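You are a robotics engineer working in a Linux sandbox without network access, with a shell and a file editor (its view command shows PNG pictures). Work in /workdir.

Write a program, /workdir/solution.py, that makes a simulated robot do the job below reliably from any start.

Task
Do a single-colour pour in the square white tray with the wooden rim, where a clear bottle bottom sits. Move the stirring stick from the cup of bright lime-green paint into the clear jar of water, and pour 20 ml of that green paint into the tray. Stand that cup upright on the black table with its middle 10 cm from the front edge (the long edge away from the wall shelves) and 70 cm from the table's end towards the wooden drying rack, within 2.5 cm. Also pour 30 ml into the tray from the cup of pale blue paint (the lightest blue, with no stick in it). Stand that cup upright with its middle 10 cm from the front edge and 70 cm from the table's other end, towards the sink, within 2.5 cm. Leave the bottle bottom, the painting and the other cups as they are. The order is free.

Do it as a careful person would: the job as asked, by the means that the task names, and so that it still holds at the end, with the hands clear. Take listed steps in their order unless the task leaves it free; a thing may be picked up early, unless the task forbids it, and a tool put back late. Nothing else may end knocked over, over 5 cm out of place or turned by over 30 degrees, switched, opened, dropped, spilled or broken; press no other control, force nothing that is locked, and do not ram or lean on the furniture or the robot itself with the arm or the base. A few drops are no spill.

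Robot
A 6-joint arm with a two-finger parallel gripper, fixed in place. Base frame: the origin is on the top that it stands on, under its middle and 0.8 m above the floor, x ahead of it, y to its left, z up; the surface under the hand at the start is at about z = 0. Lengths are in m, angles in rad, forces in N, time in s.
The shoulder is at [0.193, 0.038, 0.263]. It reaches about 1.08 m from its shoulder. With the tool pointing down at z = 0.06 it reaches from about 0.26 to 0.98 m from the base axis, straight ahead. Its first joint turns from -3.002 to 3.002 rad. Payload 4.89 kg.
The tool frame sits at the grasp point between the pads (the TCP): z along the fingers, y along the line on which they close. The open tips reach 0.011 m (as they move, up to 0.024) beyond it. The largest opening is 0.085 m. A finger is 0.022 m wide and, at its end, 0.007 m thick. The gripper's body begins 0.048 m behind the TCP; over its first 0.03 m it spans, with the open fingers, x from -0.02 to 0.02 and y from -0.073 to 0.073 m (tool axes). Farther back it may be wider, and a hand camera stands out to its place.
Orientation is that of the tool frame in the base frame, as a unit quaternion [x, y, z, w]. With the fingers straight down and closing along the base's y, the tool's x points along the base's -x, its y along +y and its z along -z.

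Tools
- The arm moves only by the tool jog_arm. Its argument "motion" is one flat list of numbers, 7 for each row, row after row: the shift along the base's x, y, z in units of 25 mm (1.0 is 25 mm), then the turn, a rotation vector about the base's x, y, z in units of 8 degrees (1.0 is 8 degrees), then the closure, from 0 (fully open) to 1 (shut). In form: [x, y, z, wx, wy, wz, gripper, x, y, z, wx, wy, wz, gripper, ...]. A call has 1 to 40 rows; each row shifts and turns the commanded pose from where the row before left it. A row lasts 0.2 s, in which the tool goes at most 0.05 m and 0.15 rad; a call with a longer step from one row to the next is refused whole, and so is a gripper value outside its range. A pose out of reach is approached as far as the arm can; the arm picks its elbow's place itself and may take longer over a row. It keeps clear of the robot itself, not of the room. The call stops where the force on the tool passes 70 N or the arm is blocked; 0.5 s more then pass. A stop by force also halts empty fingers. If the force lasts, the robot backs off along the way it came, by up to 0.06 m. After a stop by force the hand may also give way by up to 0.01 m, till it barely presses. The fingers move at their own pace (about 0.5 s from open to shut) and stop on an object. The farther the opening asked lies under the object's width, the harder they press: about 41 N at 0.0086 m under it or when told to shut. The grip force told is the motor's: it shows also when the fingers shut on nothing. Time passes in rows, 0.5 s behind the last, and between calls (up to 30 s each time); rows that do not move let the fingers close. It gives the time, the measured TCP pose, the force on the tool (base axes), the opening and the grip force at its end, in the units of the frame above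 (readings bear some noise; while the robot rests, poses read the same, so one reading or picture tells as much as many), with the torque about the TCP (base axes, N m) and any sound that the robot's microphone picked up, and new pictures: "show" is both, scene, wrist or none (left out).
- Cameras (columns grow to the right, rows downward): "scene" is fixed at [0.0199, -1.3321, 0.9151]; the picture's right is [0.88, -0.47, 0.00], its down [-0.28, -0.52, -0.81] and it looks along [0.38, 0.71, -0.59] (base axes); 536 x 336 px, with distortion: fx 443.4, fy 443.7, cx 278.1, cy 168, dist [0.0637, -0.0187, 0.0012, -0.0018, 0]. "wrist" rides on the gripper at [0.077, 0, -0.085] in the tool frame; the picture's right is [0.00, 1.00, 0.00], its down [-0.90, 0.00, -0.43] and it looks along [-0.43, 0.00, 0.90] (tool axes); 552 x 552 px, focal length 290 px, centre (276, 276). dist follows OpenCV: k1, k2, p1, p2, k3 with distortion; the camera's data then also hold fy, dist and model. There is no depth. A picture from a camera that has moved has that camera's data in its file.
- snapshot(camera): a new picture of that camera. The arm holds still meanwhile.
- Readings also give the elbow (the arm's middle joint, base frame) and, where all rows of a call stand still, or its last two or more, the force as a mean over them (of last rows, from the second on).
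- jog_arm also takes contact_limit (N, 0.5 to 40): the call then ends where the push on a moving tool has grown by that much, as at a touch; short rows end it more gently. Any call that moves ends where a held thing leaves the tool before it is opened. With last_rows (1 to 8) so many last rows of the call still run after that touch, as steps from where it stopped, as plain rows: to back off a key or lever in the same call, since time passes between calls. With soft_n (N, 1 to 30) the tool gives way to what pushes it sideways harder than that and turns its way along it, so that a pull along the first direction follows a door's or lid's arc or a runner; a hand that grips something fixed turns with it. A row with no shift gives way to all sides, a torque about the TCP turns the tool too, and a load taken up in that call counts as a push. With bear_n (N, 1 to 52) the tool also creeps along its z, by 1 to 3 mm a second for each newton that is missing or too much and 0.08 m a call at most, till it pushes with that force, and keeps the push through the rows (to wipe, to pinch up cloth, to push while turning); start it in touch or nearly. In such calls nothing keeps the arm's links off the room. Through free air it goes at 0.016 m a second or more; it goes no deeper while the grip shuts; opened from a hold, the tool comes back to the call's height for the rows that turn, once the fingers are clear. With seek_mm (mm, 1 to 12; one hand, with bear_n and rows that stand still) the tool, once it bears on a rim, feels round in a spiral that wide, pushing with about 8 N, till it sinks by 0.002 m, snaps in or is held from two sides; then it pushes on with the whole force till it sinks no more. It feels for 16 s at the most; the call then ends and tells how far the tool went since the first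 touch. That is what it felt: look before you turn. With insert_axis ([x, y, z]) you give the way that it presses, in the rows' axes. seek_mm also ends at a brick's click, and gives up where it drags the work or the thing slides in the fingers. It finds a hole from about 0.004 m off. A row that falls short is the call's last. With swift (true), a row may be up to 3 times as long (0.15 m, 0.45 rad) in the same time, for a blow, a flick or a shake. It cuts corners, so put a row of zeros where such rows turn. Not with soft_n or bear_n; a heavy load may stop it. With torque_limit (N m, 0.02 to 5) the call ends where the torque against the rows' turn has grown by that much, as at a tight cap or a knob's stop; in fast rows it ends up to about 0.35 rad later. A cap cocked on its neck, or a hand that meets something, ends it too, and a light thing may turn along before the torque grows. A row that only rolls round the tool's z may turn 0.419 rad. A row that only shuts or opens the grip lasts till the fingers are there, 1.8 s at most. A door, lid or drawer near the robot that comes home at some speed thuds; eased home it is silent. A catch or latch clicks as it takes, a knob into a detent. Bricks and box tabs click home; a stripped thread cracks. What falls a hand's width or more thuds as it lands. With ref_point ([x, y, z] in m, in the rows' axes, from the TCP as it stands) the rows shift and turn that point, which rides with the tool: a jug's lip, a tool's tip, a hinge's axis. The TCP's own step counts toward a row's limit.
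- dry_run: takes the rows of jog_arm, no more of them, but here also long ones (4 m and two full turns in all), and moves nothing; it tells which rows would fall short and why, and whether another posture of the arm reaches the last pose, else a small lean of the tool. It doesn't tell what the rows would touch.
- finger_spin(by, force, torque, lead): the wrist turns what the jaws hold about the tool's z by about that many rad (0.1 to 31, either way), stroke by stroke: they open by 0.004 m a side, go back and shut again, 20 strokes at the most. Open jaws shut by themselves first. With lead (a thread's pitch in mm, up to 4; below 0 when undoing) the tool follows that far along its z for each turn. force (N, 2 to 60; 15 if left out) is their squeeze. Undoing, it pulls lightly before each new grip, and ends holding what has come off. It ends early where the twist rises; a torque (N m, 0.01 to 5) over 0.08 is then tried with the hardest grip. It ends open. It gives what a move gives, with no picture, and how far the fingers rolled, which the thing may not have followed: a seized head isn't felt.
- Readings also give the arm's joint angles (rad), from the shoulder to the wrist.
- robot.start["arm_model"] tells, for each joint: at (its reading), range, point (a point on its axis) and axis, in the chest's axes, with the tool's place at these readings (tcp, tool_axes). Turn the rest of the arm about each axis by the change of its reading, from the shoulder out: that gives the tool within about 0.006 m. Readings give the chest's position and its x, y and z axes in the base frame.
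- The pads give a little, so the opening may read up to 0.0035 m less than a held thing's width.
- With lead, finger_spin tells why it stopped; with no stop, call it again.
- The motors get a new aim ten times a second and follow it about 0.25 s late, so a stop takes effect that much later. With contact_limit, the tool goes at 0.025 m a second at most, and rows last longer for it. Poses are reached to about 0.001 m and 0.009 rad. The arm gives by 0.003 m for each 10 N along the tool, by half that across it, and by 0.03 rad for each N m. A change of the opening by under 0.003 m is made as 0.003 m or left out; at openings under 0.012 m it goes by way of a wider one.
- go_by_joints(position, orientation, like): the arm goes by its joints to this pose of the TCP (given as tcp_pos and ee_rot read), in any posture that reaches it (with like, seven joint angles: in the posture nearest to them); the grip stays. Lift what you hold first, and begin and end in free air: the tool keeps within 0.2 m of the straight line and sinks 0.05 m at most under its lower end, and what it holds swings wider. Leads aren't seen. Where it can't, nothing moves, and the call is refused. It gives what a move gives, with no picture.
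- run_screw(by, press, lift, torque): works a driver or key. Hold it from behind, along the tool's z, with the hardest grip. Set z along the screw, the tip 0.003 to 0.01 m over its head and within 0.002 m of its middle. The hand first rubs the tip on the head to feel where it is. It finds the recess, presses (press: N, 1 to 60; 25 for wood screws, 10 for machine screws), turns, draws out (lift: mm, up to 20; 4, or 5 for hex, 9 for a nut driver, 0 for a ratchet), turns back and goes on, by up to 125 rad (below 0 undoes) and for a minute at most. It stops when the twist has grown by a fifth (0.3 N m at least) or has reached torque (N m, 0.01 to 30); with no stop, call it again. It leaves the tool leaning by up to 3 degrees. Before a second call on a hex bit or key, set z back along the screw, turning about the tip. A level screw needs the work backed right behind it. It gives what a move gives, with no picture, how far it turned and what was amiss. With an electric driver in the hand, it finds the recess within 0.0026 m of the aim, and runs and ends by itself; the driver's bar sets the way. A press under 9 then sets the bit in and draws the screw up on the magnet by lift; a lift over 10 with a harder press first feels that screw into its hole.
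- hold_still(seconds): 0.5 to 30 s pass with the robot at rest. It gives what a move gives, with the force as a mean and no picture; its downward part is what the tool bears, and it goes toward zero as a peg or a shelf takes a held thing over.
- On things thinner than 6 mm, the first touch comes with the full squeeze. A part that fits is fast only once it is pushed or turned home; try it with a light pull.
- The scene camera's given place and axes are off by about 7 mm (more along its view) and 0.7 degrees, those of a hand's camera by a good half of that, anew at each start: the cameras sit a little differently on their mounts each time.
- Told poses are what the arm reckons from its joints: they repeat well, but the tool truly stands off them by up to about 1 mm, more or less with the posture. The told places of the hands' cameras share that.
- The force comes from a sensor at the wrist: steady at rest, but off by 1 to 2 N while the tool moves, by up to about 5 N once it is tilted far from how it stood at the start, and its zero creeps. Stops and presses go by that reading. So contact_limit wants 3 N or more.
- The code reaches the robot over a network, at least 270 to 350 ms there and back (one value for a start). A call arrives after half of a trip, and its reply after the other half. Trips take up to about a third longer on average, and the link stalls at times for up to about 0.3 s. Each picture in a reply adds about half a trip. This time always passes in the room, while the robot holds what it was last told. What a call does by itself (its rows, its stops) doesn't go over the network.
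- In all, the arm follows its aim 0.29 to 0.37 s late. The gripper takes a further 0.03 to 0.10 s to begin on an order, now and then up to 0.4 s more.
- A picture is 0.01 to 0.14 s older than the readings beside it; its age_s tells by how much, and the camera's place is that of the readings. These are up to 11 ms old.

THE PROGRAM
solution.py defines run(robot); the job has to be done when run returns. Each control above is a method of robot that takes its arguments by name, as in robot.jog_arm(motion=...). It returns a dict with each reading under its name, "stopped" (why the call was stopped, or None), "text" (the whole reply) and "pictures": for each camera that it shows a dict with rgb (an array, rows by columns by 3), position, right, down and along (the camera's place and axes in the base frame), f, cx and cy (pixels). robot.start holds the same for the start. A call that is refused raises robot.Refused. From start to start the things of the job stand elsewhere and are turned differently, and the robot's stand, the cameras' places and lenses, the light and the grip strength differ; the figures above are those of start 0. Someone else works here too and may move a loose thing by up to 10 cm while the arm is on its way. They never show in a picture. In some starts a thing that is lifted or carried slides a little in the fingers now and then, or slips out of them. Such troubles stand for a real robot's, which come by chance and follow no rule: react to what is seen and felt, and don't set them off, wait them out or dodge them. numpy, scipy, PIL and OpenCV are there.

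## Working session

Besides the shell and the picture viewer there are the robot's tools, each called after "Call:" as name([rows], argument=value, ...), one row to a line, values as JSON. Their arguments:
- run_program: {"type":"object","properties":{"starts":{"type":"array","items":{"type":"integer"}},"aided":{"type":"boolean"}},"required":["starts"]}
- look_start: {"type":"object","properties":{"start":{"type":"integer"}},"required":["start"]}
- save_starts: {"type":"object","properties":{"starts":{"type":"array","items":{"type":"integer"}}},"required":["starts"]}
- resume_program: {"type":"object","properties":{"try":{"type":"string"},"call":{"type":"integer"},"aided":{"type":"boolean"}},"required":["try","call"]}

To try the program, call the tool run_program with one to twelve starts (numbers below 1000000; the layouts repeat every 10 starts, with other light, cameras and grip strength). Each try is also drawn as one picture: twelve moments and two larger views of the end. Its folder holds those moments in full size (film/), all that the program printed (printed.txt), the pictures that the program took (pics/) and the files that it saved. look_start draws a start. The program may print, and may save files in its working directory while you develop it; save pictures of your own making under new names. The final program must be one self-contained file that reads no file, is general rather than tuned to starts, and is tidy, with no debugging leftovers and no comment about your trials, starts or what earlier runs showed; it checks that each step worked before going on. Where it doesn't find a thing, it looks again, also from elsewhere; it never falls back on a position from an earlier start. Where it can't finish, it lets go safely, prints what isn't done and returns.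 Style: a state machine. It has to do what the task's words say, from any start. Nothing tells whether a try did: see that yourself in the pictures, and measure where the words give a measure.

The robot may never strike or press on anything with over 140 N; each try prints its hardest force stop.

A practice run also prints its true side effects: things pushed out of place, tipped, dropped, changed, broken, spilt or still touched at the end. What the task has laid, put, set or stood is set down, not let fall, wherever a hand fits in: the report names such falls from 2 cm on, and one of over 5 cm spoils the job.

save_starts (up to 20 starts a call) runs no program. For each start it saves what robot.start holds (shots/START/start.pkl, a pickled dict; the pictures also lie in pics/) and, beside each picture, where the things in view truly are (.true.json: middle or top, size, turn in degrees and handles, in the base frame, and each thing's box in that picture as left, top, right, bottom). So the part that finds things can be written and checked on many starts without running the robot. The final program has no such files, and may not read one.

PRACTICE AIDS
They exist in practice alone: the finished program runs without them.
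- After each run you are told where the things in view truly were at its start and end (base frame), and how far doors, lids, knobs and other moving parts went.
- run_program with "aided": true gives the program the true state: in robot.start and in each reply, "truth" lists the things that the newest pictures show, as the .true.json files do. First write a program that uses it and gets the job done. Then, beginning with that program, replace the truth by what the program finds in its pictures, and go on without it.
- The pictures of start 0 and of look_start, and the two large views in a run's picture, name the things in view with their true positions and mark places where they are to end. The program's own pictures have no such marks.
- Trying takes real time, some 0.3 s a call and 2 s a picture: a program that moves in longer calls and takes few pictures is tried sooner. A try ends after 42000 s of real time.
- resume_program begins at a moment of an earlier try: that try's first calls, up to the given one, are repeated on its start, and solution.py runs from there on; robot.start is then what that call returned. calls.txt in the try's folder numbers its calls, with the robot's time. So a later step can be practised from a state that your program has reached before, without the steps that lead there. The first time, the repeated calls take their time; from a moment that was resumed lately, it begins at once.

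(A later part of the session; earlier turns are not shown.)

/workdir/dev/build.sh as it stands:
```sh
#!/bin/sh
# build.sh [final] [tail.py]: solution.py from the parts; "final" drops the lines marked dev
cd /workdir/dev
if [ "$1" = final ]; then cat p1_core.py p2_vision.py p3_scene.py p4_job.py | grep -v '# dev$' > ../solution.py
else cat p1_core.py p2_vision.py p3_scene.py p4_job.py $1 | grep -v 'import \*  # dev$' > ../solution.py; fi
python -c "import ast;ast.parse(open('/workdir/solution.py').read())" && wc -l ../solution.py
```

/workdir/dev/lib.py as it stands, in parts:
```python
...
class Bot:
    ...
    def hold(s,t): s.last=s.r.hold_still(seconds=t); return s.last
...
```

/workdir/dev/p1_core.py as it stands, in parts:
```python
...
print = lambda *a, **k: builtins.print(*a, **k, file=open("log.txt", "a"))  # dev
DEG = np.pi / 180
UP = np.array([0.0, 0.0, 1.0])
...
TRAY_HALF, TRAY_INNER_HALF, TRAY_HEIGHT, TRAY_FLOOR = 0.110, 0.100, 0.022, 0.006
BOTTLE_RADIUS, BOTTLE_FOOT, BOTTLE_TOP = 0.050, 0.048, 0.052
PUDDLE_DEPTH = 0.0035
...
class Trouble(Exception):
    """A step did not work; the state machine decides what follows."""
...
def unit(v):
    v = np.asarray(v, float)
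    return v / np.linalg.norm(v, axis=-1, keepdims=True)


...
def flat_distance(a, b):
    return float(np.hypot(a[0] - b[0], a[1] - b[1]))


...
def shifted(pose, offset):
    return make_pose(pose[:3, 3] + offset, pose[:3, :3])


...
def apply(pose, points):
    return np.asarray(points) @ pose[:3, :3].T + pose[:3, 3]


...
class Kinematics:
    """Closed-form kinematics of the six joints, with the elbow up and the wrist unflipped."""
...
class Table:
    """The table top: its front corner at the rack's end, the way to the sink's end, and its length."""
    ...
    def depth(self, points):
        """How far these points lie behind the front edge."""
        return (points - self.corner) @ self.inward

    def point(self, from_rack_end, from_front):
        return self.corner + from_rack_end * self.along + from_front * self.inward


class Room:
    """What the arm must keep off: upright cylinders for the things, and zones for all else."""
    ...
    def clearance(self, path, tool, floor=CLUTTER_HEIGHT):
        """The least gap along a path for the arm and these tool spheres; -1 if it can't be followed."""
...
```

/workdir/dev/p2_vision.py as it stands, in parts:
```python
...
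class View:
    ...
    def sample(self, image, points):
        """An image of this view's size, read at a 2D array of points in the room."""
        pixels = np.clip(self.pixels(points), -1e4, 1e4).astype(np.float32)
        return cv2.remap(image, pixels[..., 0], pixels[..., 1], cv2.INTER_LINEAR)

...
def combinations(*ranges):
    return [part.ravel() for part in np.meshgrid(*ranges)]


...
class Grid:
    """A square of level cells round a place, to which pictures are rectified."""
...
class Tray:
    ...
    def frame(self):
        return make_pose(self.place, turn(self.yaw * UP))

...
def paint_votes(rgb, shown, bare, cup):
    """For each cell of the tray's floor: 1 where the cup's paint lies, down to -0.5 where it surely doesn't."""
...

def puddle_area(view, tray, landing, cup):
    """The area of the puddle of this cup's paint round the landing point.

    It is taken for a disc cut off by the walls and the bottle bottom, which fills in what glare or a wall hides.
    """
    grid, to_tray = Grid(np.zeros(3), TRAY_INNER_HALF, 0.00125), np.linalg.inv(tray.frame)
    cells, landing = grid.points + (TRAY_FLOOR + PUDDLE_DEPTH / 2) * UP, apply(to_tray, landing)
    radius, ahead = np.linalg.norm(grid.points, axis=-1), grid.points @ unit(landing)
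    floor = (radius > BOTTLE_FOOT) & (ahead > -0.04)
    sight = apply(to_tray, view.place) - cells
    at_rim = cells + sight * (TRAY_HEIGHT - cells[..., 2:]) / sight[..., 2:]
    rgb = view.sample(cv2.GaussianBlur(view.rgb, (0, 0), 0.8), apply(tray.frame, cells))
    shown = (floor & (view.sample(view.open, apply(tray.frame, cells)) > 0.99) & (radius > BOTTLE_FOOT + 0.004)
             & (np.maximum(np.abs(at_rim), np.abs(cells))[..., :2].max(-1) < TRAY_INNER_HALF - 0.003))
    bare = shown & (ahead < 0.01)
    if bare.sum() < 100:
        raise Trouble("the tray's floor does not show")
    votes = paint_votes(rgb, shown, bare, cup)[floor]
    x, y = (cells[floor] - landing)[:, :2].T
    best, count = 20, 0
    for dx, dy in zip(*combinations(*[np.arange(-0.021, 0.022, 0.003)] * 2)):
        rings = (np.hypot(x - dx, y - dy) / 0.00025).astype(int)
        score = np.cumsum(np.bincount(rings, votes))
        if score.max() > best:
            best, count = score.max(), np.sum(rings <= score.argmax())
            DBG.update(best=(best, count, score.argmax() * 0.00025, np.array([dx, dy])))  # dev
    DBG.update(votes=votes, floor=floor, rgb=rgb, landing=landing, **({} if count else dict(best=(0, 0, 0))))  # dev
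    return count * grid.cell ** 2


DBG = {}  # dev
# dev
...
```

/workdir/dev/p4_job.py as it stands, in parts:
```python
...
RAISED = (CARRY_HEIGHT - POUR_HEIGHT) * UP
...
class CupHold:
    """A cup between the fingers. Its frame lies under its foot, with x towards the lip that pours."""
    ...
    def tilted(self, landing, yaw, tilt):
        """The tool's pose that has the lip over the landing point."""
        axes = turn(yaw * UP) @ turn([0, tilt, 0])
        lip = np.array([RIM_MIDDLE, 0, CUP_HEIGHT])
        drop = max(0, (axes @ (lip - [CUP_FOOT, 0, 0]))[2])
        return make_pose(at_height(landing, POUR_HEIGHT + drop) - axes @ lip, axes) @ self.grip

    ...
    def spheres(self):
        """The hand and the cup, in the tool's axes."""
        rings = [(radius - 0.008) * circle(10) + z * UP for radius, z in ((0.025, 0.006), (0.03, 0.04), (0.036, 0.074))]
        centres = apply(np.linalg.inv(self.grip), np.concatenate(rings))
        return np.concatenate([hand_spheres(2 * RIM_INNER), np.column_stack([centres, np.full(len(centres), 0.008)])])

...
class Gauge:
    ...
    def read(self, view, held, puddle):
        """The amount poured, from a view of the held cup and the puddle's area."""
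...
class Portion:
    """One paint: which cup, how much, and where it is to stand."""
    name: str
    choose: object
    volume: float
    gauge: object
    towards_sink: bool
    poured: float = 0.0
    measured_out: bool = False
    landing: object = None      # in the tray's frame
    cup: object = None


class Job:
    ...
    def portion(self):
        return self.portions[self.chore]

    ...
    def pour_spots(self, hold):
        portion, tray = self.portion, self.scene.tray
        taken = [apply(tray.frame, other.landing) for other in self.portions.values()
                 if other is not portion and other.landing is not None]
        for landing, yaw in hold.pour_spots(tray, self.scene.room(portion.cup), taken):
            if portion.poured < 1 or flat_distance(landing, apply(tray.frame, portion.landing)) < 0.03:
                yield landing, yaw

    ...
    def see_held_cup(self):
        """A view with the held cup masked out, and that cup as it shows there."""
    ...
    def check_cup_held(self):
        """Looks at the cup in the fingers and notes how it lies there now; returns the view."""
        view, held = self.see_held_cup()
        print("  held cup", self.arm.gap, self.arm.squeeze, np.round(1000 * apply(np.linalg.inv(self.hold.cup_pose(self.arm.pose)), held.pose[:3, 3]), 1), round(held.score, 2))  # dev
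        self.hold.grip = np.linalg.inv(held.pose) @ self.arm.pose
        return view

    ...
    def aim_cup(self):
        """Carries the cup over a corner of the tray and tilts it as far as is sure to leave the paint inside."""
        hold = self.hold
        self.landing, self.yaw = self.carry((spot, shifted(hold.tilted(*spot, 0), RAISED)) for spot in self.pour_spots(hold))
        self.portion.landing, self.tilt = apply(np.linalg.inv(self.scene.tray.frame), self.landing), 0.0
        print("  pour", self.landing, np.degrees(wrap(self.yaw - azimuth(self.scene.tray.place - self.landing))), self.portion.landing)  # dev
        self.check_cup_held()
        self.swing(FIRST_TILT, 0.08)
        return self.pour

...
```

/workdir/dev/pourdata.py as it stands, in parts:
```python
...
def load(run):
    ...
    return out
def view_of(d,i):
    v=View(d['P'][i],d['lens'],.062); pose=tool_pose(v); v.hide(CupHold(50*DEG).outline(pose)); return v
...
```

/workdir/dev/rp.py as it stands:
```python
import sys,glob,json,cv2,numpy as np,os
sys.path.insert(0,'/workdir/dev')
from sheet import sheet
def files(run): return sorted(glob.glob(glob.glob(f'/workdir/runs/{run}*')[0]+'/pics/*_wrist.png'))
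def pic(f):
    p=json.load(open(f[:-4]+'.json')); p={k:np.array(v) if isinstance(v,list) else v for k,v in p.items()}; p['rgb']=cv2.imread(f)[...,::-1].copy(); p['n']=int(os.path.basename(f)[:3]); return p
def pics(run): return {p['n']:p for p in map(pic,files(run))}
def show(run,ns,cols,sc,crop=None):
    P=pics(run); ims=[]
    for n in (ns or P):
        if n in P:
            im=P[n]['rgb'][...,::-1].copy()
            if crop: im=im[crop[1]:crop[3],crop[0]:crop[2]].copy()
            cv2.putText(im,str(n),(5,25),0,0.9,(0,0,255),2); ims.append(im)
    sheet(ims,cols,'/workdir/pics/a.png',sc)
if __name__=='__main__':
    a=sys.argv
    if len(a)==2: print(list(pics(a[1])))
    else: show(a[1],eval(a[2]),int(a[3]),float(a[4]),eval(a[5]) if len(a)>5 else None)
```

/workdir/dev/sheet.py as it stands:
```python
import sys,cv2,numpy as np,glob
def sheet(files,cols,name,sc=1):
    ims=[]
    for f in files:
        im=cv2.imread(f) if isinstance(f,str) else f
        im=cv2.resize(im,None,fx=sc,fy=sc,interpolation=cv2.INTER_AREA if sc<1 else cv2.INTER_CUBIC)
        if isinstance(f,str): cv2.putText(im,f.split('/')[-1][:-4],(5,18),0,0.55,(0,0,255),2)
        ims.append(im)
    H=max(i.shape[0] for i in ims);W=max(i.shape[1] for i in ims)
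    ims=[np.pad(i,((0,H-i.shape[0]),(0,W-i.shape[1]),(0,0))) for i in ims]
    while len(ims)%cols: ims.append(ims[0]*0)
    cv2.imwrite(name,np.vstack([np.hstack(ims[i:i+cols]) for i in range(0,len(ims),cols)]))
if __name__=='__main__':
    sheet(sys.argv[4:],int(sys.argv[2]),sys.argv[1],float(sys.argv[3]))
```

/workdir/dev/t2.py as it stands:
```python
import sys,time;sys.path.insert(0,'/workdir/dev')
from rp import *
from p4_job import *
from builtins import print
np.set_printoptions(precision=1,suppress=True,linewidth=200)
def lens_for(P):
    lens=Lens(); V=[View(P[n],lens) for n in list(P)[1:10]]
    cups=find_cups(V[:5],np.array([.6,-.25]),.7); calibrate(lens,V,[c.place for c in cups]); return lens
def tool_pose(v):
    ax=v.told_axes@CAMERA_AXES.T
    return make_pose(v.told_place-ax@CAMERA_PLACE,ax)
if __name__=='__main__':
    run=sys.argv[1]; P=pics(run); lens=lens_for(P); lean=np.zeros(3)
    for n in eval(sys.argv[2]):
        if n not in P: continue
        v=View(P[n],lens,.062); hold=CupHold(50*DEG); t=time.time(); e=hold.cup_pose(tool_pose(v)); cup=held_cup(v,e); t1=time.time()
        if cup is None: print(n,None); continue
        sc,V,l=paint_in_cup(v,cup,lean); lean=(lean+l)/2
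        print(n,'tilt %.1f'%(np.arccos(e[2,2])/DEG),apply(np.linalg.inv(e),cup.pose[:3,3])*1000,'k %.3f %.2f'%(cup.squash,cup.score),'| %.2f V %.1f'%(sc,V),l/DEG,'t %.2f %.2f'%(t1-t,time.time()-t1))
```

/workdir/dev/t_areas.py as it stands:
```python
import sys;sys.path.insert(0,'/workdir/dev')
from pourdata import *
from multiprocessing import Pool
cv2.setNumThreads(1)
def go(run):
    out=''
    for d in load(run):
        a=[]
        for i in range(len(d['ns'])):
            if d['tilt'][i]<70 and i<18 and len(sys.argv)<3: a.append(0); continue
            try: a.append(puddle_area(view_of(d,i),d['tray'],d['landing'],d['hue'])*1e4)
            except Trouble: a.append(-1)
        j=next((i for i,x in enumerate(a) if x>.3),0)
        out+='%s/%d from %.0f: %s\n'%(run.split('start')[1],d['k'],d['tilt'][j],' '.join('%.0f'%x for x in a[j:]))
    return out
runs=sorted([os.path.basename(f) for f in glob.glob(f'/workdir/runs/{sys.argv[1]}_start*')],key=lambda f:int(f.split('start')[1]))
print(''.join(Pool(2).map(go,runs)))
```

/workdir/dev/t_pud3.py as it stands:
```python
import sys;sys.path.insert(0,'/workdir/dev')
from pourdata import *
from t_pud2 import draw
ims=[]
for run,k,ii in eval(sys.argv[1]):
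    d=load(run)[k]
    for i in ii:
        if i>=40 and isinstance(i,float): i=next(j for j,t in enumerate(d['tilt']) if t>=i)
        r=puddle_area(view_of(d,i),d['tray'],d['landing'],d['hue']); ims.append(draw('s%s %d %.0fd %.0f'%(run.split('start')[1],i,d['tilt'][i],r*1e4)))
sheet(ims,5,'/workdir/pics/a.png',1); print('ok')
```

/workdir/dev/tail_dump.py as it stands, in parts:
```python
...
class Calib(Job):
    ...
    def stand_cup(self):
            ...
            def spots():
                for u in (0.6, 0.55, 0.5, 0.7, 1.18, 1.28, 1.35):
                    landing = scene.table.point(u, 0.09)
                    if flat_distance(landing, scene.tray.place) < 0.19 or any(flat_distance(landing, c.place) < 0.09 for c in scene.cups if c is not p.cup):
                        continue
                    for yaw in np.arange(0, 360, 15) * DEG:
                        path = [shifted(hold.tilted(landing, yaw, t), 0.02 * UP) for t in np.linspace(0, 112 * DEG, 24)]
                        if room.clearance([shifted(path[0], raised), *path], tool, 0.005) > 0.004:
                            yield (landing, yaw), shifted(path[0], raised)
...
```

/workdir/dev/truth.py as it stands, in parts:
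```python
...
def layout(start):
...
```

View /workdir/pics/a.png

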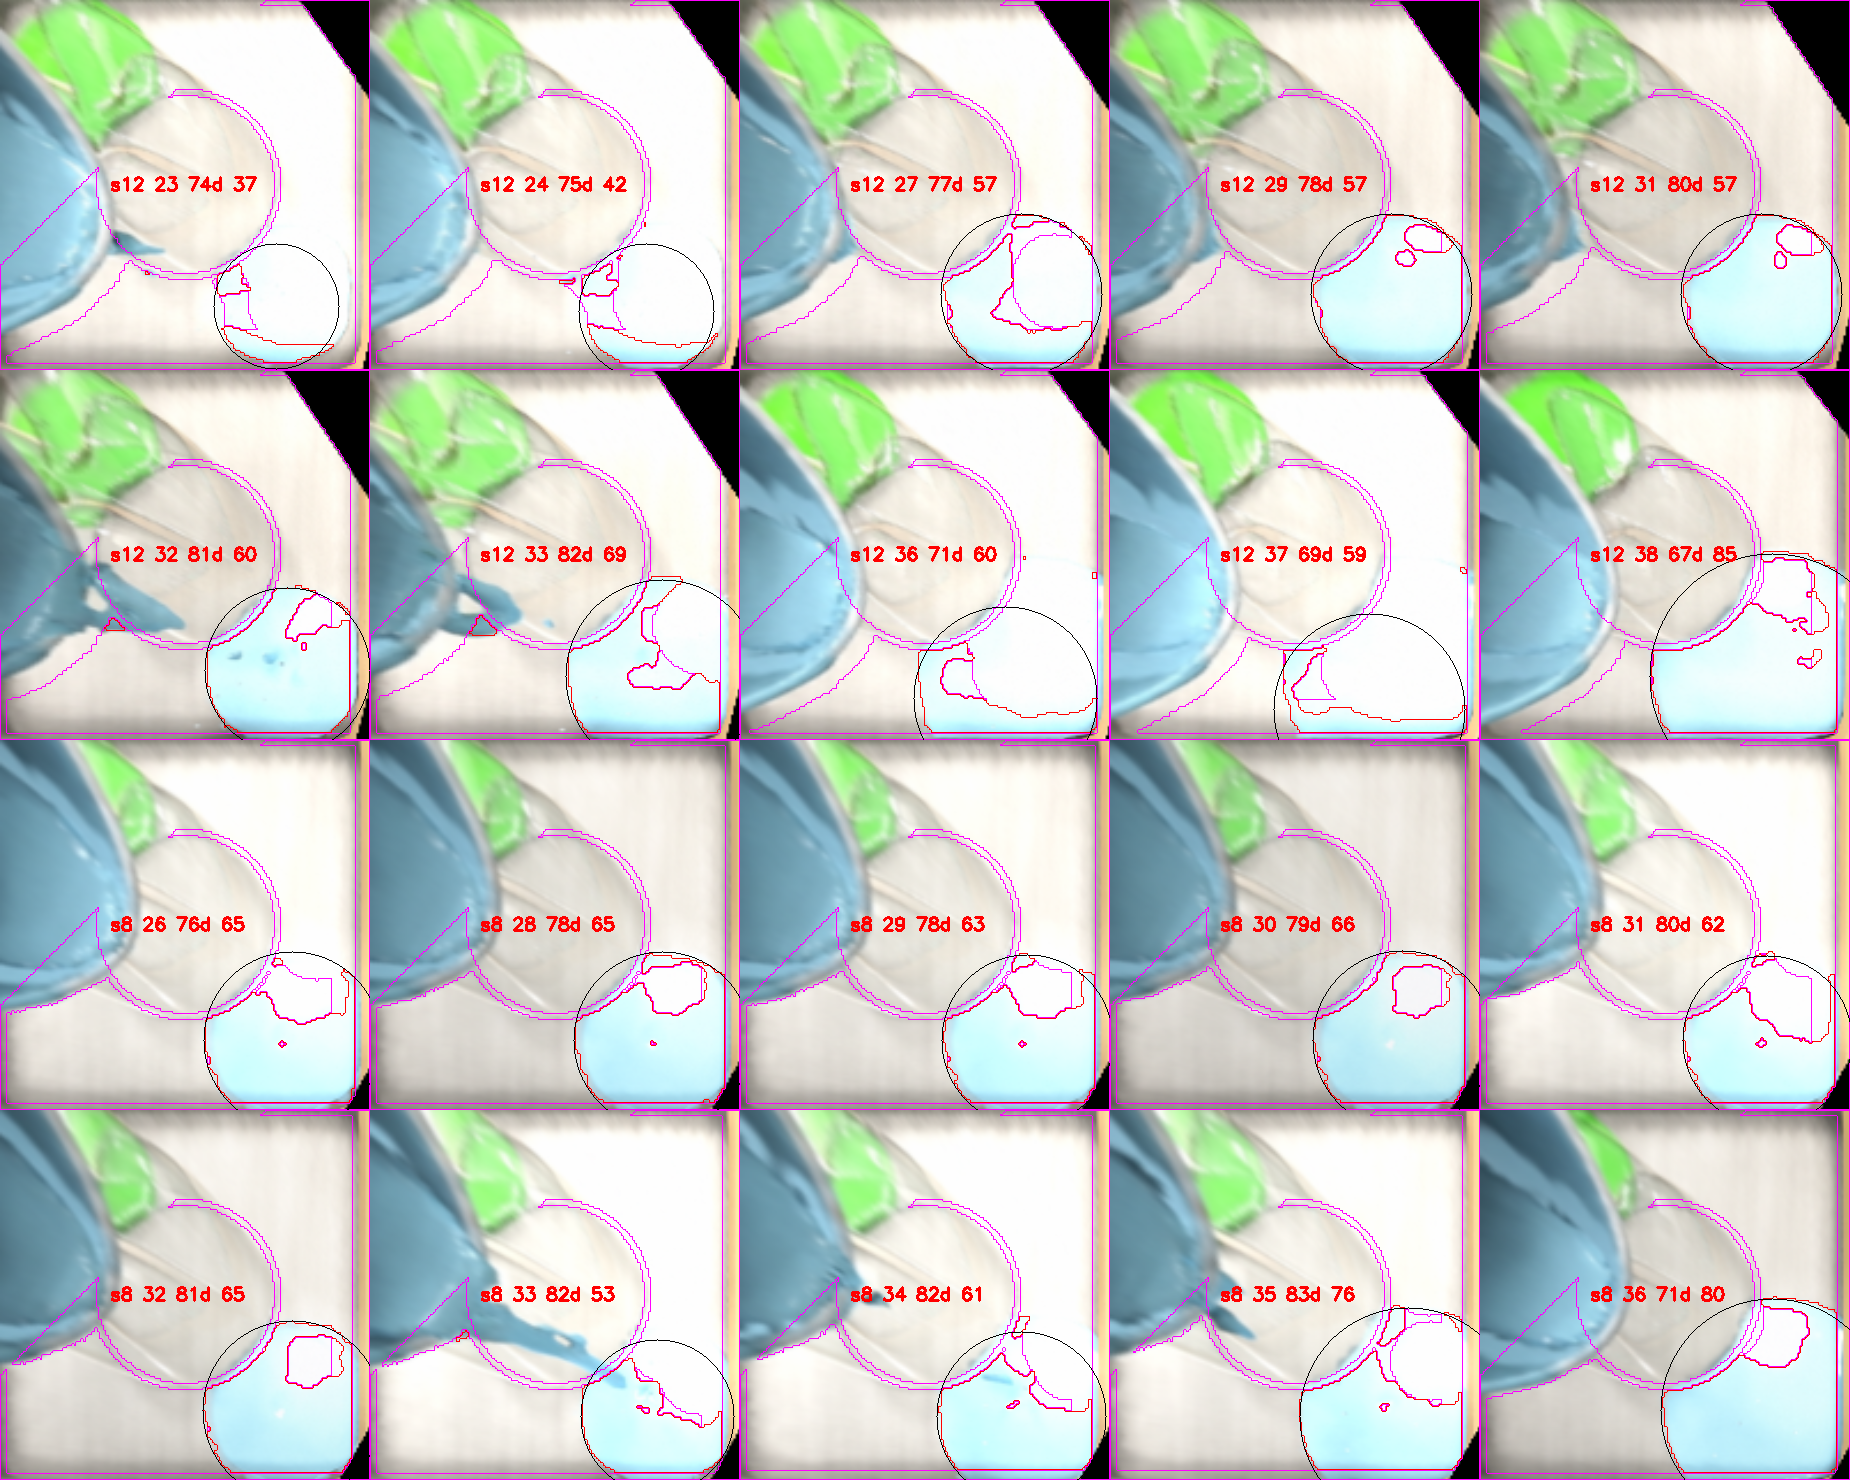

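```bash
cd /workdir; python - <<'E'
p='dev/p2_vision.py'; s=open(p).read()
old=s[s.index("def puddle_area"):s.index("DBG = {}")]
new='''class Puddle:
    """Paint round a landing point, in the tray's frame.

    It is taken for a disc cut off by the walls and the bottle bottom, which fills in what glare or a wall hides.
    """

    def __init__(self, landing):
        self.landing, self.centre = landing, None

    def area(self, view, tray, cup):
        grid = Grid(np.zeros(3), TRAY_INNER_HALF, 0.00125)
        cells = grid.points + (TRAY_FLOOR + PUDDLE_DEPTH / 2) * UP
        radius, ahead = np.linalg.norm(grid.points, axis=-1), grid.points @ unit(self.landing)
        floor = (radius > BOTTLE_FOOT) & (ahead > -0.04)
        sight = apply(np.linalg.inv(tray.frame), view.place) - cells
        at_rim = cells + sight * (TRAY_HEIGHT - cells[..., 2:]) / sight[..., 2:]
        rgb = view.sample(cv2.GaussianBlur(view.rgb, (0, 0), 0.8), apply(tray.frame, cells))
        shown = (floor & (view.sample(view.open, apply(tray.frame, cells)) > 0.99) & (radius > BOTTLE_FOOT + 0.004)
                 & (np.maximum(np.abs(at_rim), np.abs(cells))[..., :2].max(-1) < TRAY_INNER_HALF - 0.003))
        bare = shown & (ahead < 0.01)
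        if bare.sum() < 100:
            raise Trouble("the tray's floor does not show")
        DBG.update(votes=paint_votes(rgb, shown, bare, cup)[floor], floor=floor, rgb=rgb, landing=self.landing, best=(0, 0, 0))  # dev
        return self._fit_disc(cells[floor], paint_votes(rgb, shown, bare, cup)[floor]) * grid.cell ** 2

    def _fit_disc(self, cells, votes):
        """The number of cells in the disc with the most votes; its centre moves only for good evidence."""
        best, count, found = 20, 0, None
        for centre in self.landing + np.column_stack(combinations(*[np.arange(-0.021, 0.022, 0.003)] * 2, 0)):
            rings = (np.hypot(*(cells - centre)[:, :2].T) / 0.00025).astype(int)
            score = np.cumsum(np.bincount(rings, votes))
            if self.centre is not None:
                score -= 10000 * flat_distance(centre, self.centre)
            if score.max() > best:
                best, count, found = score.max(), np.sum(rings <= score.argmax()), centre
                DBG.update(best=(best, count, score.argmax() * 0.00025, (centre - self.landing)[:2]))  # dev
        if best > 800:
            self.centre = found
        return count


'''
s=s.replace(old,new); open(p,'w').write(s)
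p='dev/p4_job.py'; s=open(p).read()
s=s.replace("    landing: object = None      # in the tray's frame\n","    puddle: object = None\n")
s=s.replace("""        taken = [apply(tray.frame, other.landing) for other in self.portions.values()
                 if other is not portion and other.landing is not None]""","""        taken = [apply(tray.frame, other.puddle.landing) for other in self.portions.values()
                 if other is not portion and other.puddle]""")
s=s.replace("apply(tray.frame, portion.landing)) < 0.03","apply(tray.frame, portion.puddle.landing)) < 0.03")
s=s.replace("""        self.portion.landing, self.tilt = apply(np.linalg.inv(self.scene.tray.frame), self.landing), 0.0
""","""        self.portion.puddle, self.tilt = Puddle(apply(np.linalg.inv(self.scene.tray.frame), self.landing)), 0.0
""").replace("self.portion.landing)  # dev","self.portion.puddle.landing)  # dev")
s=s.replace("""        view, held = self.see_held_cup()
        return self.portion.gauge.read(view, held, puddle_area(view, self.scene.tray, self.landing, self.portion.cup))""","""        portion, (view, held) = self.portion, self.see_held_cup()
        return portion.gauge.read(view, held, portion.puddle.area(view, self.scene.tray, portion.cup))""")
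open(p,'w').write(s)
p='dev/pourdata.py'; s=open(p).read()
s=s.replace("def view_of","def puddle_of(d): return Puddle(apply(np.linalg.inv(d['tray'].frame),d['landing']))\ndef view_of"); open(p,'w').write(s)
p='dev/t_areas.py'; s=open(p).read()
s=s.replace("a=[]\n","a=[]; pd=puddle_of(d)\n").replace("puddle_area(view_of(d,i),d['tray'],d['landing'],d['hue'])","pd.area(view_of(d,i),d['tray'],d['hue'])"); open(p,'w').write(s)
p='dev/t_pud3.py'; s=open(p).read()
s=s.replace("d=load(run)[k]\n    for i in ii:","d=load(run)[k]; pd=puddle_of(d)\n    for i in range(10,max(ii)+1):").replace("        if i>=40 and isinstance(i,float): i=next(j for j,t in enumerate(d['tilt']) if t>=i)\n","").replace("r=puddle_area(view_of(d,i),d['tray'],d['landing'],d['hue']); ims","r=pd.area(view_of(d,i),d['tray'],d['hue'])\n        if i in ii: ims"); open(p,'w').write(s)
E
OMP_NUM_THREADS=1 python dev/t_areas.py 020; OMP_NUM_THREADS=1 python dev/t_areas.py 019 | grep "/1"
```

```text
1/0 from 72: 2 14 23 31 36 41 44 48 52 56 59 58 58
1/1 from 72: 11 25 34 41 47 51 55 59 63 66 68 72 75 78 80 85 86 86 86 0 -1 -1
2/0 from 80: 16 31 40 44 48 52 56 57 57 57
2/1 from 73: 19 31 43 48 54 59 62 65 69 71 74 76 79 80 84 87 87 88
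3/0 from 79: 5 18 27 32 39 45 52 53 53 53
3/1 from 75: 13 26 36 42 48 52 56 60 63 66 70 72 75 78 79 82 84 85 88 87
4/0 from 78: 11 26 34 39 42 46 50 54 55 55 55
4/1 from 73: 15 28 39 45 51 54 59 62 66 69 72 74 76 79 79 82 85 85 85
5/0 from 78: 7 23 33 40 44 48 52 56 58 61 62
5/1 from 73: 3 26 36 45 52 56 59 63 66 68 71 75 76 79 81 83 84 86 85
6/0 from 77: 10 23 32 37 41 44 47 49 53 56 60 60 60
6/1 from 74: 15 25 34 39 45 49 54 58 62 66 68 71 73 76 79 80 83 86 86 86
7/0 from 78: 13 32 41 46 49 53 56 61 62 63
7/1 from 69: 35 41 43 47 52 54 53 53 53 53 54 53 53 53 52 52 52 52 52 52 52 52 52 52 52
8/0 from 72: 3 15 25 31 36 40 45 48 53 56 61 61 63
8/1 from 73: 20 31 39 42 50 54 59 65 64 64 64 64 64 64 59 69 76 80 82 82 82
9/0 from 72: 1 15 25 32 36 40 43 47 51 56 57 59 59
9/1 from 73: 2 20 31 37 43 48 52 56 61 64 67 71 74 76 78 80 82 85 85 85
11/0 from 72: 2 15 23 29 35 39 43 46 51 56 59 59 59
11/1 from 72: 10 24 32 39 44 48 54 59 62 66 69 73 76 78 80 84 86 86 86
12/0 from 73: 11 17 25 32 35 40 44 48 54 56 57 56
12/1 from 75: 15 30 41 47 52 57 58 57 58 57 58 57 57 67 74 80 83 85 86 85
13/0 from 73: 7 20 29 35 39 43 46 50 55 59 59 59
13/1 from 73: 21 26 36 44 50 56 59 64 69 70 74 76 78 81 83 86 86 86

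0/1 from 73: 4 26 41 51 55 59 63 66 68 71 73 75 77 79 82 84 87 89 89
1/1 from 69: 35 40 48 48 53 56 58 62 62 63 69 70 70 69 72 72 72 74 75 75 74 75 79 79 79
2/1 from 76: 14 33 49 59 62 66 67 69 69 71 72 72 75 77 78 80 79 82 83 85 85 87 88 89 90 92 93 95 95 97 97 0 99
3/1 from 73: 5 23 34 41 48 53 58 61 65 67 70 72 75 78 80 82 82
4/1 from 72: 17 30 46 56 61 62 66 68 71 71 71 71 71 71 71 71 71 70 70 76 81 83 88 88 88 88 88 88 88
5/1 from 73: 20 38 48 55 60 64 68 68 68 68 68 68 68 68 77 82 85 87 88
6/1 from 73: 9 24 34 41 48 52 57 62 66 70 72 74 78 80 81 84 86 88 89
7/1 from 68: 41 45 44 52 51 56 55 58 61 60 62 65 65 66 64 68 70 74 74 74 73 77 77 77
8/1 from 81: 20 42 53 56 60 62 64 67 70 71 73 76 78 81 80 83 84 85
9/1 from 74: 16 26 36 45 53 59 60 61 65 67 70 71 72 74 74 77 78 78 81 83 85 86 86 87 89 89 91 91 93 96 97 99 99 99 99 99
11/1 from 74: 21 43 57 64 68 68 72 74 76 78 80 82 83 86 86 87 89 90 91 93 96 96 98
12/1 from 75: 20 34 49 56 59 63 65 67 72 75 77 80 81 83 85 87 90 91
```

```bash
cd /workdir; sed -i "s#glob.glob(glob.glob(f'/workdir/runs/{run}\*')\[0\]#glob.glob(sorted(glob.glob(f'/workdir/runs/{run}*'))[0]#" dev/rp.py; cat > /tmp/spot.py <<'E'
import sys;sys.path.insert(0,'/workdir/dev')
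from t2 import *
from truth import layout
import pickle
for s in (1,2,3,4,5,6,7,8,9,0):
    st=pickle.load(open(f'/workdir/shots/{s}/start.pkl','rb')); K=Kinematics(st); L=layout(s)
    table=Table(L['c']-.95*L['u']-.5*L['v'],L['u'],1.9)
    cyl=[(*L['tray'][:2],.05,.052),(*L['jar'][:2],.046,.12),(*L['gg'][:2],.036,.08)]+[(*L[k][:2],.05,.114) for k in ('blue','aqua','teal','white','turq','navy')]
    room=Room(K,cyl,table); hold=CupHold(50*DEG); tool=hold.spheres(); out=[]
    for u,d in ((.7,.46),(.65,.5),(.55,.12),(.5,.2),(.45,.1),(1.15,.22),(1.13,.1),(.6,.25),(.75,.26)):
        landing=table.point(u,d); n=0
        if min(flat_distance(landing,c) for c in cyl)<.1: out.append('-'); continue
        for yaw in np.arange(0,360,30)*DEG:
            path=[shifted(hold.tilted(landing,yaw,t),.02*UP) for t in np.linspace(0,112*DEG,24)]
            n+=room.clearance([shifted(path[0],RAISED),*path],tool,.005)>.004
        out.append(n)
    print(s,out,np.round([(L['green']-table.corner)@table.along,table.depth(L['green'])],2))
E
python /tmp/spot.py
```

```text
1 [2, 2, 0, 0, 0, 0, 0, 1, '-'] [0.7 0.5]
2 [2, 2, 0, 0, 0, 0, 0, 1, '-'] [0.7 0.5]
3 [1, 2, 0, 0, 0, 0, 0, '-', 0] [0.7 0.5]
4 [1, 1, 0, 0, 0, 0, 0, '-', 2] [0.7 0.5]
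5 [1, 2, 0, 0, 0, 0, 0, 1, 1] [0.7 0.5]
6 [2, 2, 0, 0, 0, 0, 0, '-', 3] [0.7 0.5]
7 [2, 2, 0, 0, 0, 0, 0, '-', 3] [0.7 0.5]
8 [2, 2, 0, 0, 0, 0, 0, '-', 3] [0.7 0.5]
9 [0, 0, 0, 0, 0, 2, 3, '-', 1] [0.7 0.5]
0 [3, 1, 0, 0, 0, 0, 0, '-', '-'] [0.7 0.5]
```

```bash
cd /workdir; python - <<'E'
p='/workdir/dev/tail_dump.py'; s=open(p).read()
s=s.replace("""for u in (0.6, 0.55, 0.5, 0.7, 1.18, 1.28, 1.35):
                    landing = scene.table.point(u, 0.09)""","""for u, d in ((0.65, 0.5), (0.68, 0.46), (0.6, 0.52), (0.6, 0.09), (0.55, 0.09), (0.7, 0.09), (1.18, 0.09), (1.28, 0.09)):
                    landing = scene.table.point(u, d)""").replace("np.arange(0, 360, 15) * DEG","np.arange(0, 360, 10) * DEG")
open(p,'w').write(s)
E
dev/build.sh tail_dump.py; grep -n "^MODE\|^WHICH" solution.py
```

```text
1857 ../solution.py
1803:MODE = "REST"
1804:WHICH = "pale blue"
```

Call:
run_program(starts=[1,2,3,4,5,6,7,8,14,15], aided=true)

```text
start 1: the program ran to its end; ended at 489 s after 247 calls; force stops 0; side effects: spilled 23 ml or g; something was spilt; picture: runs/021_start1/film.png
truly, at the start (base frame, m): green stirring stick middle [0.569, -0.086, 0.053], turned -60.0 degrees; rinse water jar middle [0.453, -0.34, 0.05], turned 50.0 degrees; green paint cup middle [0.563, -0.076, 0.04], turned -45.0 degrees; lipped pouring panel middle [0.552, -0.509, 0.011], turned -45.0 degrees; painting table middle [0.778, -0.283, -0.4], turned -45.0 degrees; pale blue paint cup middle [0.924, -0.451, 0.04], turned -45.0 degrees; painted bottle bottom middle [0.662, 0.003, 0.023], turned -28.0 degrees; wet painting middle [0.747, -0.242, 0.015], turned -43.0 degrees; turquoise stirring stick middle [0.381, 0.017, 0.053], turned 58.0 degrees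; turquoise paint cup middle [0.375, 0.007, 0.04], turned -45.0 degrees; navy stirring stick middle [0.326, 0.128, 0.053], turned 105.0 degrees; navy paint cup middle [0.329, 0.117, 0.04], turned -45.0 degrees
truly, at the end (base frame, m): green stirring stick middle [0.456, -0.342, 0.05], turned -89.0 degrees; rinse water jar middle [0.453, -0.34, 0.05], turned 50.0 degrees; green paint cup middle [0.315, -0.39, 0.04], turned 38.0 degrees; lipped pouring panel middle [0.552, -0.509, 0.011], turned -45.0 degrees; painting table middle [0.778, -0.283, -0.4], turned -45.0 degrees; pale blue paint cup middle [0.67, -0.748, 0.04], turned -78.0 degrees; aqua paint cup middle [0.9, -0.623, 0.04], turned -45.0 degrees; spare bottle bottom middle [0.551, -0.508, 0.029], turned -45.0 degrees

start 2: the program ran to its end; ended at 501 s after 259 calls; force stops 0; side effects: spilled 15 ml or g; something was spilt; picture: runs/021_start2/film.png
truly, at the start (base frame, m): green stirring stick middle [0.569, -0.086, 0.053], turned -60.0 degrees; rinse water jar middle [0.47, -0.32, 0.05], turned -154.0 degrees; green paint cup middle [0.563, -0.076, 0.04], turned -45.0 degrees; lipped pouring panel middle [0.552, -0.509, 0.011], turned -45.0 degrees; painting table middle [0.778, -0.283, -0.4], turned -45.0 degrees; pale blue paint cup middle [0.924, -0.451, 0.04], turned -45.0 degrees; turquoise stirring stick middle [0.381, 0.017, 0.053], turned 58.0 degrees
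truly, at the end (base frame, m): green stirring stick middle [0.472, -0.322, 0.05], turned -82.0 degrees; rinse water jar middle [0.47, -0.32, 0.05], turned -154.0 degrees; green paint cup middle [0.316, -0.393, 0.04], turned -106.0 degrees; lipped pouring panel middle [0.552, -0.509, 0.011], turned -45.0 degrees; painting table middle [0.778, -0.283, -0.4], turned -45.0 degrees; pale blue paint cup middle [0.673, -0.75, 0.04], turned -82.0 degrees; painting spatula middle [0.82, -0.493, 0.01], turned -124.0 degrees; aqua stirring stick middle [0.905, -0.634, 0.053], turned -62.0 degrees; aqua paint cup middle [0.9, -0.623, 0.04], turned -45.0 degrees; spare bottle bottom middle [0.551, -0.508, 0.029], turned -45.0 degrees; blue paint cup middle [0.911, -0.54, 0.04], turned -45.0 degrees; blue stirring stick middle [0.928, -0.533, 0.056], turned 10.0 degrees; teal stirring stick middle [1.006, -0.517, 0.053], turned -32.0 degrees; teal paint cup middle [0.996, -0.51, 0.04], turned -45.0 degrees
pick_stick: a move ended early: stopped in row 6: the held thing left

start 3: the program ran to its end; ended at 463 s after 260 calls; force stops 0; side effects: spilled 15 ml or g; something was spilt; picture: runs/021_start3/film.png
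truly, at the start (base frame, m): green stirring stick middle [0.569, -0.086, 0.053], turned -60.0 degrees; rinse water jar middle [0.448, -0.213, 0.05], turned -17.0 degrees; green paint cup middle [0.563, -0.076, 0.04], turned -45.0 degrees; lipped pouring panel middle [0.552, -0.509, 0.011], turned -45.0 degrees; painting table middle [0.778, -0.283, -0.4], turned -45.0 degrees; pale blue paint cup middle [0.924, -0.451, 0.04], turned -45.0 degrees; painted bottle bottom middle [0.662, 0.003, 0.023], turned -28.0 degrees; turquoise stirring stick middle [0.381, 0.017, 0.053], turned 58.0 degrees; turquoise paint cup middle [0.375, 0.007, 0.04], turned -45.0 degrees; wet painting middle [0.747, -0.242, 0.015], turned -43.0 degrees
truly, at the end (base frame, m): rinse water jar middle [0.448, -0.213, 0.05], turned -17.0 degrees; green paint cup middle [0.317, -0.39, 0.04], turned -105.0 degrees; lipped pouring panel middle [0.552, -0.509, 0.011], turned -45.0 degrees; painting table middle [0.778, -0.283, -0.4], turned -45.0 degrees; pale blue paint cup middle [0.67, -0.742, 0.04], turned -82.0 degrees; painting spatula middle [0.82, -0.493, 0.01], turned -124.0 degrees; aqua stirring stick middle [0.905, -0.634, 0.053], turned -62.0 degrees; aqua paint cup middle [0.9, -0.623, 0.04], turned -45.0 degrees; spare bottle bottom middle [0.551, -0.508, 0.029], turned -45.0 degrees; teal stirring stick middle [1.006, -0.517, 0.053], turned -32.0 degrees; teal paint cup middle [0.996, -0.51, 0.04], turned -45.0 degrees

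start 4: the program ran to its end; ended at 487 s after 241 calls; force stops 0; side effects: spilled 16 ml or g; something was spilt; picture: runs/021_start4/film.png
truly, at the start (base frame, m): green stirring stick middle [0.534, -0.121, 0.053], turned -60.0 degrees; rinse water jar middle [0.404, -0.234, 0.05], turned -74.0 degrees; green paint cup middle [0.528, -0.111, 0.04], turned -45.0 degrees; lipped pouring panel middle [0.516, -0.544, 0.011], turned -45.0 degrees; painting table middle [0.742, -0.318, -0.4], turned -45.0 degrees; pale blue paint cup middle [0.889, -0.487, 0.04], turned -45.0 degrees; spare bottle bottom middle [0.515, -0.543, 0.029], turned -45.0 degrees; wet painting middle [0.712, -0.278, 0.015], turned -43.0 degrees; turquoise stirring stick middle [0.346, -0.019, 0.053], turned 58.0 degrees; turquoise paint cup middle [0.339, -0.028, 0.04], turned -45.0 degrees; painted bottle bottom middle [0.627, -0.032, 0.023], turned -28.0 degrees
truly, at the end (base frame, m): rinse water jar middle [0.404, -0.234, 0.05], turned -74.0 degrees; green paint cup middle [0.282, -0.426, 0.04], turned -105.0 degrees; lipped pouring panel middle [0.516, -0.544, 0.011], turned -45.0 degrees; painting table middle [0.742, -0.318, -0.4], turned -45.0 degrees; pale blue paint cup middle [0.633, -0.783, 0.04], turned 23.0 degrees; painting spatula middle [0.784, -0.528, 0.01], turned -124.0 degrees; aqua stirring stick middle [0.869, -0.669, 0.053], turned -62.0 degrees; aqua paint cup middle [0.864, -0.659, 0.04], turned -45.0 degrees; blue paint cup middle [0.876, -0.575, 0.04], turned -45.0 degrees; blue stirring stick middle [0.892, -0.568, 0.056], turned 10.0 degrees; teal stirring stick middle [0.97, -0.553, 0.053], turned -32.0 degrees; teal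 paint cup middle [0.961, -0.546, 0.04], turned -45.0 degrees

start 5: the program ran to its end; ended at 469 s after 243 calls; force stops 0; side effects: spilled 19 ml or g; something was spilt; picture: runs/021_start5/film.png
truly, at the start (base frame, m): green stirring stick middle [0.569, -0.086, 0.053], turned -60.0 degrees; rinse water jar middle [0.462, -0.184, 0.05], turned 110.0 degrees; green paint cup middle [0.563, -0.076, 0.04], turned -45.0 degrees; lipped pouring panel middle [0.552, -0.509, 0.011], turned -45.0 degrees; painting table middle [0.778, -0.283, -0.4], turned -45.0 degrees; pale blue paint cup middle [0.924, -0.452, 0.04], turned -45.0 degrees
truly, at the end (base frame, m): green stirring stick middle [0.461, -0.187, 0.05], turned -52.0 degrees; rinse water jar middle [0.462, -0.184, 0.05], turned 110.0 degrees; green paint cup middle [0.316, -0.394, 0.04], turned -104.0 degrees; lipped pouring panel middle [0.552, -0.509, 0.011], turned -45.0 degrees; painting table middle [0.778, -0.283, -0.4], turned -45.0 degrees; pale blue paint cup middle [0.668, -0.742, 0.04], turned -82.0 degrees; painting spatula middle [0.82, -0.493, 0.01], turned -124.0 degrees; aqua stirring stick middle [0.905, -0.634, 0.053], turned -62.0 degrees; aqua paint cup middle [0.9, -0.624, 0.04], turned -45.0 degrees; spare bottle bottom middle [0.55, -0.508, 0.029], turned -45.0 degrees; blue paint cup middle [0.911, -0.54, 0.04], turned -45.0 degrees; blue stirring stick middle [0.928, -0.533, 0.056], turned 10.0 degrees; teal stirring stick middle [1.006, -0.518, 0.053], turned -32.0 degrees; teal paint cup middle [0.996, -0.511, 0.04], turned -45.0 degrees

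start 6: the program ran to its end; ended at 458 s after 254 calls; force stops 0; side effects: spilled 16 ml or g; something was spilt; picture: runs/021_start6/film.png
truly, at the start (base frame, m): green stirring stick middle [0.569, -0.086, 0.053], turned -60.0 degrees; rinse water jar middle [0.4, -0.159, 0.05], turned -66.0 degrees; green paint cup middle [0.563, -0.076, 0.04], turned -45.0 degrees; lipped pouring panel middle [0.552, -0.509, 0.011], turned -45.0 degrees; painting table middle [0.778, -0.283, -0.4], turned -45.0 degrees; pale blue paint cup middle [0.924, -0.451, 0.04], turned -45.0 degrees; turquoise stirring stick middle [0.381, 0.017, 0.053], turned 58.0 degrees; turquoise paint cup middle [0.375, 0.007, 0.04], turned -45.0 degrees; painted bottle bottom middle [0.662, 0.003, 0.023], turned -28.0 degrees; wet painting middle [0.747, -0.242, 0.015], turned -43.0 degrees
truly, at the end (base frame, m): rinse water jar middle [0.4, -0.159, 0.05], turned -66.0 degrees; green paint cup middle [0.316, -0.39, 0.04], turned -105.0 degrees; lipped pouring panel middle [0.552, -0.509, 0.011], turned -45.0 degrees; painting table middle [0.778, -0.283, -0.4], turned -45.0 degrees; pale blue paint cup middle [0.668, -0.741, 0.04], turned -84.0 degrees; painting spatula middle [0.82, -0.493, 0.01], turned -124.0 degrees; aqua stirring stick middle [0.905, -0.634, 0.053], turned -62.0 degrees; aqua paint cup middle [0.9, -0.623, 0.04], turned -45.0 degrees; spare bottle bottom middle [0.551, -0.508, 0.029], turned -45.0 degrees; blue paint cup middle [0.911, -0.54, 0.04], turned -45.0 degrees; blue stirring stick middle [0.928, -0.533, 0.056], turned 10.0 degrees; teal stirring stick middle [1.006, -0.517, 0.053], turned -32.0 degrees; teal paint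 cup middle [0.996, -0.51, 0.04], turned -45.0 degrees

start 7: the program ran to its end; ended at 540 s after 295 calls; force stops 0; side effects: spilled 22 ml or g; something was spilt; picture: runs/021_start7/film.png
truly, at the start (base frame, m): green stirring stick middle [0.569, -0.086, 0.053], turned -60.0 degrees; rinse water jar middle [0.403, -0.171, 0.05], turned -50.0 degrees; green paint cup middle [0.563, -0.076, 0.04], turned -45.0 degrees; lipped pouring panel middle [0.552, -0.509, 0.011], turned -45.0 degrees; painting table middle [0.778, -0.283, -0.4], turned -45.0 degrees; pale blue paint cup middle [0.924, -0.451, 0.04], turned -45.0 degrees; turquoise stirring stick middle [0.381, 0.017, 0.053], turned 58.0 degrees; turquoise paint cup middle [0.375, 0.007, 0.04], turned -45.0 degrees; navy stirring stick middle [0.326, 0.128, 0.053], turned 105.0 degrees
truly, at the end (base frame, m): rinse water jar middle [0.403, -0.171, 0.05], turned -50.0 degrees; green paint cup middle [0.317, -0.39, 0.04], turned -105.0 degrees; lipped pouring panel middle [0.552, -0.509, 0.011], turned -45.0 degrees; painting table middle [0.778, -0.283, -0.4], turned -45.0 degrees; pale blue paint cup middle [0.671, -0.746, 0.04], turned -83.0 degrees; painting spatula middle [0.82, -0.493, 0.01], turned -124.0 degrees; aqua paint cup middle [0.9, -0.623, 0.04], turned -45.0 degrees; spare bottle bottom middle [0.551, -0.508, 0.029], turned -45.0 degrees; teal stirring stick middle [1.006, -0.517, 0.053], turned -32.0 degrees; teal paint cup middle [0.996, -0.51, 0.04], turned -45.0 degrees

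start 8: the program ran to its end; ended at 459 s after 241 calls; force stops 0; side effects: spilled 16 ml or g; something was spilt; picture: runs/021_start8/film.png
truly, at the start (base frame, m): green stirring stick middle [0.569, -0.086, 0.053], turned -60.0 degrees; rinse water jar middle [0.379, -0.203, 0.05], turned 3.0 degrees; green paint cup middle [0.563, -0.076, 0.04], turned -45.0 degrees; lipped pouring panel middle [0.552, -0.509, 0.011], turned -45.0 degrees; painting table middle [0.778, -0.283, -0.4], turned -45.0 degrees; pale blue paint cup middle [0.924, -0.451, 0.04], turned -45.0 degrees
truly, at the end (base frame, m): green paint cup middle [0.318, -0.389, 0.04], turned -105.0 degrees; lipped pouring panel middle [0.552, -0.509, 0.011], turned -45.0 degrees; painting table middle [0.778, -0.283, -0.4], turned -45.0 degrees; pale blue paint cup middle [0.67, -0.741, 0.04], turned -82.0 degrees; painting spatula middle [0.82, -0.493, 0.01], turned -124.0 degrees; aqua stirring stick middle [0.905, -0.634, 0.053], turned -62.0 degrees; aqua paint cup middle [0.9, -0.623, 0.04], turned -45.0 degrees; spare bottle bottom middle [0.551, -0.508, 0.029], turned -45.0 degrees; blue paint cup middle [0.911, -0.54, 0.04], turned -45.0 degrees; blue stirring stick middle [0.928, -0.533, 0.056], turned 10.0 degrees; teal stirring stick middle [1.006, -0.517, 0.053], turned -32.0 degrees; teal paint cup middle [0.996, -0.51, 0.04], turned -45.0 degrees

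start 14: the program ran to its end; ended at 517 s after 261 calls; force stops 0; side effects: spilled 16 ml or g; something was spilt; picture: runs/021_start14/film.png
truly, at the start (base frame, m): rinse water jar middle [0.404, -0.234, 0.05], turned -74.0 degrees; green paint cup middle [0.528, -0.111, 0.04], turned -45.0 degrees; lipped pouring panel middle [0.516, -0.544, 0.011], turned -45.0 degrees; painting table middle [0.742, -0.318, -0.4], turned -45.0 degrees; pale blue paint cup middle [0.889, -0.487, 0.04], turned -45.0 degrees
truly, at the end (base frame, m): rinse water jar middle [0.404, -0.234, 0.05], turned -75.0 degrees; green paint cup middle [0.283, -0.427, 0.04], turned -105.0 degrees; lipped pouring panel middle [0.516, -0.544, 0.011], turned -45.0 degrees; painting table middle [0.742, -0.318, -0.4], turned -45.0 degrees; pale blue paint cup middle [0.638, -0.777, 0.04], turned 14.0 degrees; painting spatula middle [0.784, -0.528, 0.01], turned -124.0 degrees; aqua stirring stick middle [0.869, -0.669, 0.053], turned -62.0 degrees; aqua paint cup middle [0.864, -0.659, 0.04], turned -45.0 degrees; spare bottle bottom middle [0.515, -0.543, 0.029], turned -45.0 degrees; blue paint cup middle [0.876, -0.575, 0.04], turned -45.0 degrees; blue stirring stick middle [0.892, -0.568, 0.056], turned 10.0 degrees; teal stirring stick middle [0.97, -0.553, 0.053], turned -32.0 degrees; teal paint cup middle [0.961, -0.546, 0.04], turned -45.0 degrees

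start 15: the program ran to its end; ended at 445 s after 248 calls; force stops 0; side effects: spilled 22 ml or g; something was spilt; picture: runs/021_start15/film.png
truly, at the start (base frame, m): green stirring stick middle [0.569, -0.086, 0.053], turned -60.0 degrees; rinse water jar middle [0.463, -0.184, 0.05], turned 110.0 degrees; green paint cup middle [0.563, -0.076, 0.04], turned -45.0 degrees; lipped pouring panel middle [0.552, -0.509, 0.011], turned -45.0 degrees; painting table middle [0.778, -0.283, -0.4], turned -45.0 degrees; pale blue paint cup middle [0.924, -0.451, 0.04], turned -45.0 degrees; painted bottle bottom middle [0.662, 0.003, 0.023], turned -28.0 degrees; wet painting middle [0.747, -0.242, 0.015], turned -43.0 degrees; turquoise stirring stick middle [0.381, 0.017, 0.053], turned 58.0 degrees; turquoise paint cup middle [0.375, 0.007, 0.04], turned -45.0 degrees
truly, at the end (base frame, m): green stirring stick middle [0.463, -0.186, 0.05], turned -53.0 degrees; rinse water jar middle [0.463, -0.184, 0.05], turned 110.0 degrees; green paint cup middle [0.316, -0.39, 0.04], turned -105.0 degrees; lipped pouring panel middle [0.552, -0.509, 0.011], turned -45.0 degrees; painting table middle [0.778, -0.283, -0.4], turned -45.0 degrees; pale blue paint cup middle [0.668, -0.742, 0.04], turned -77.0 degrees; painting spatula middle [0.82, -0.493, 0.01], turned -124.0 degrees; aqua paint cup middle [0.9, -0.623, 0.04], turned -45.0 degrees; spare bottle bottom middle [0.551, -0.508, 0.029], turned -45.0 degrees
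```

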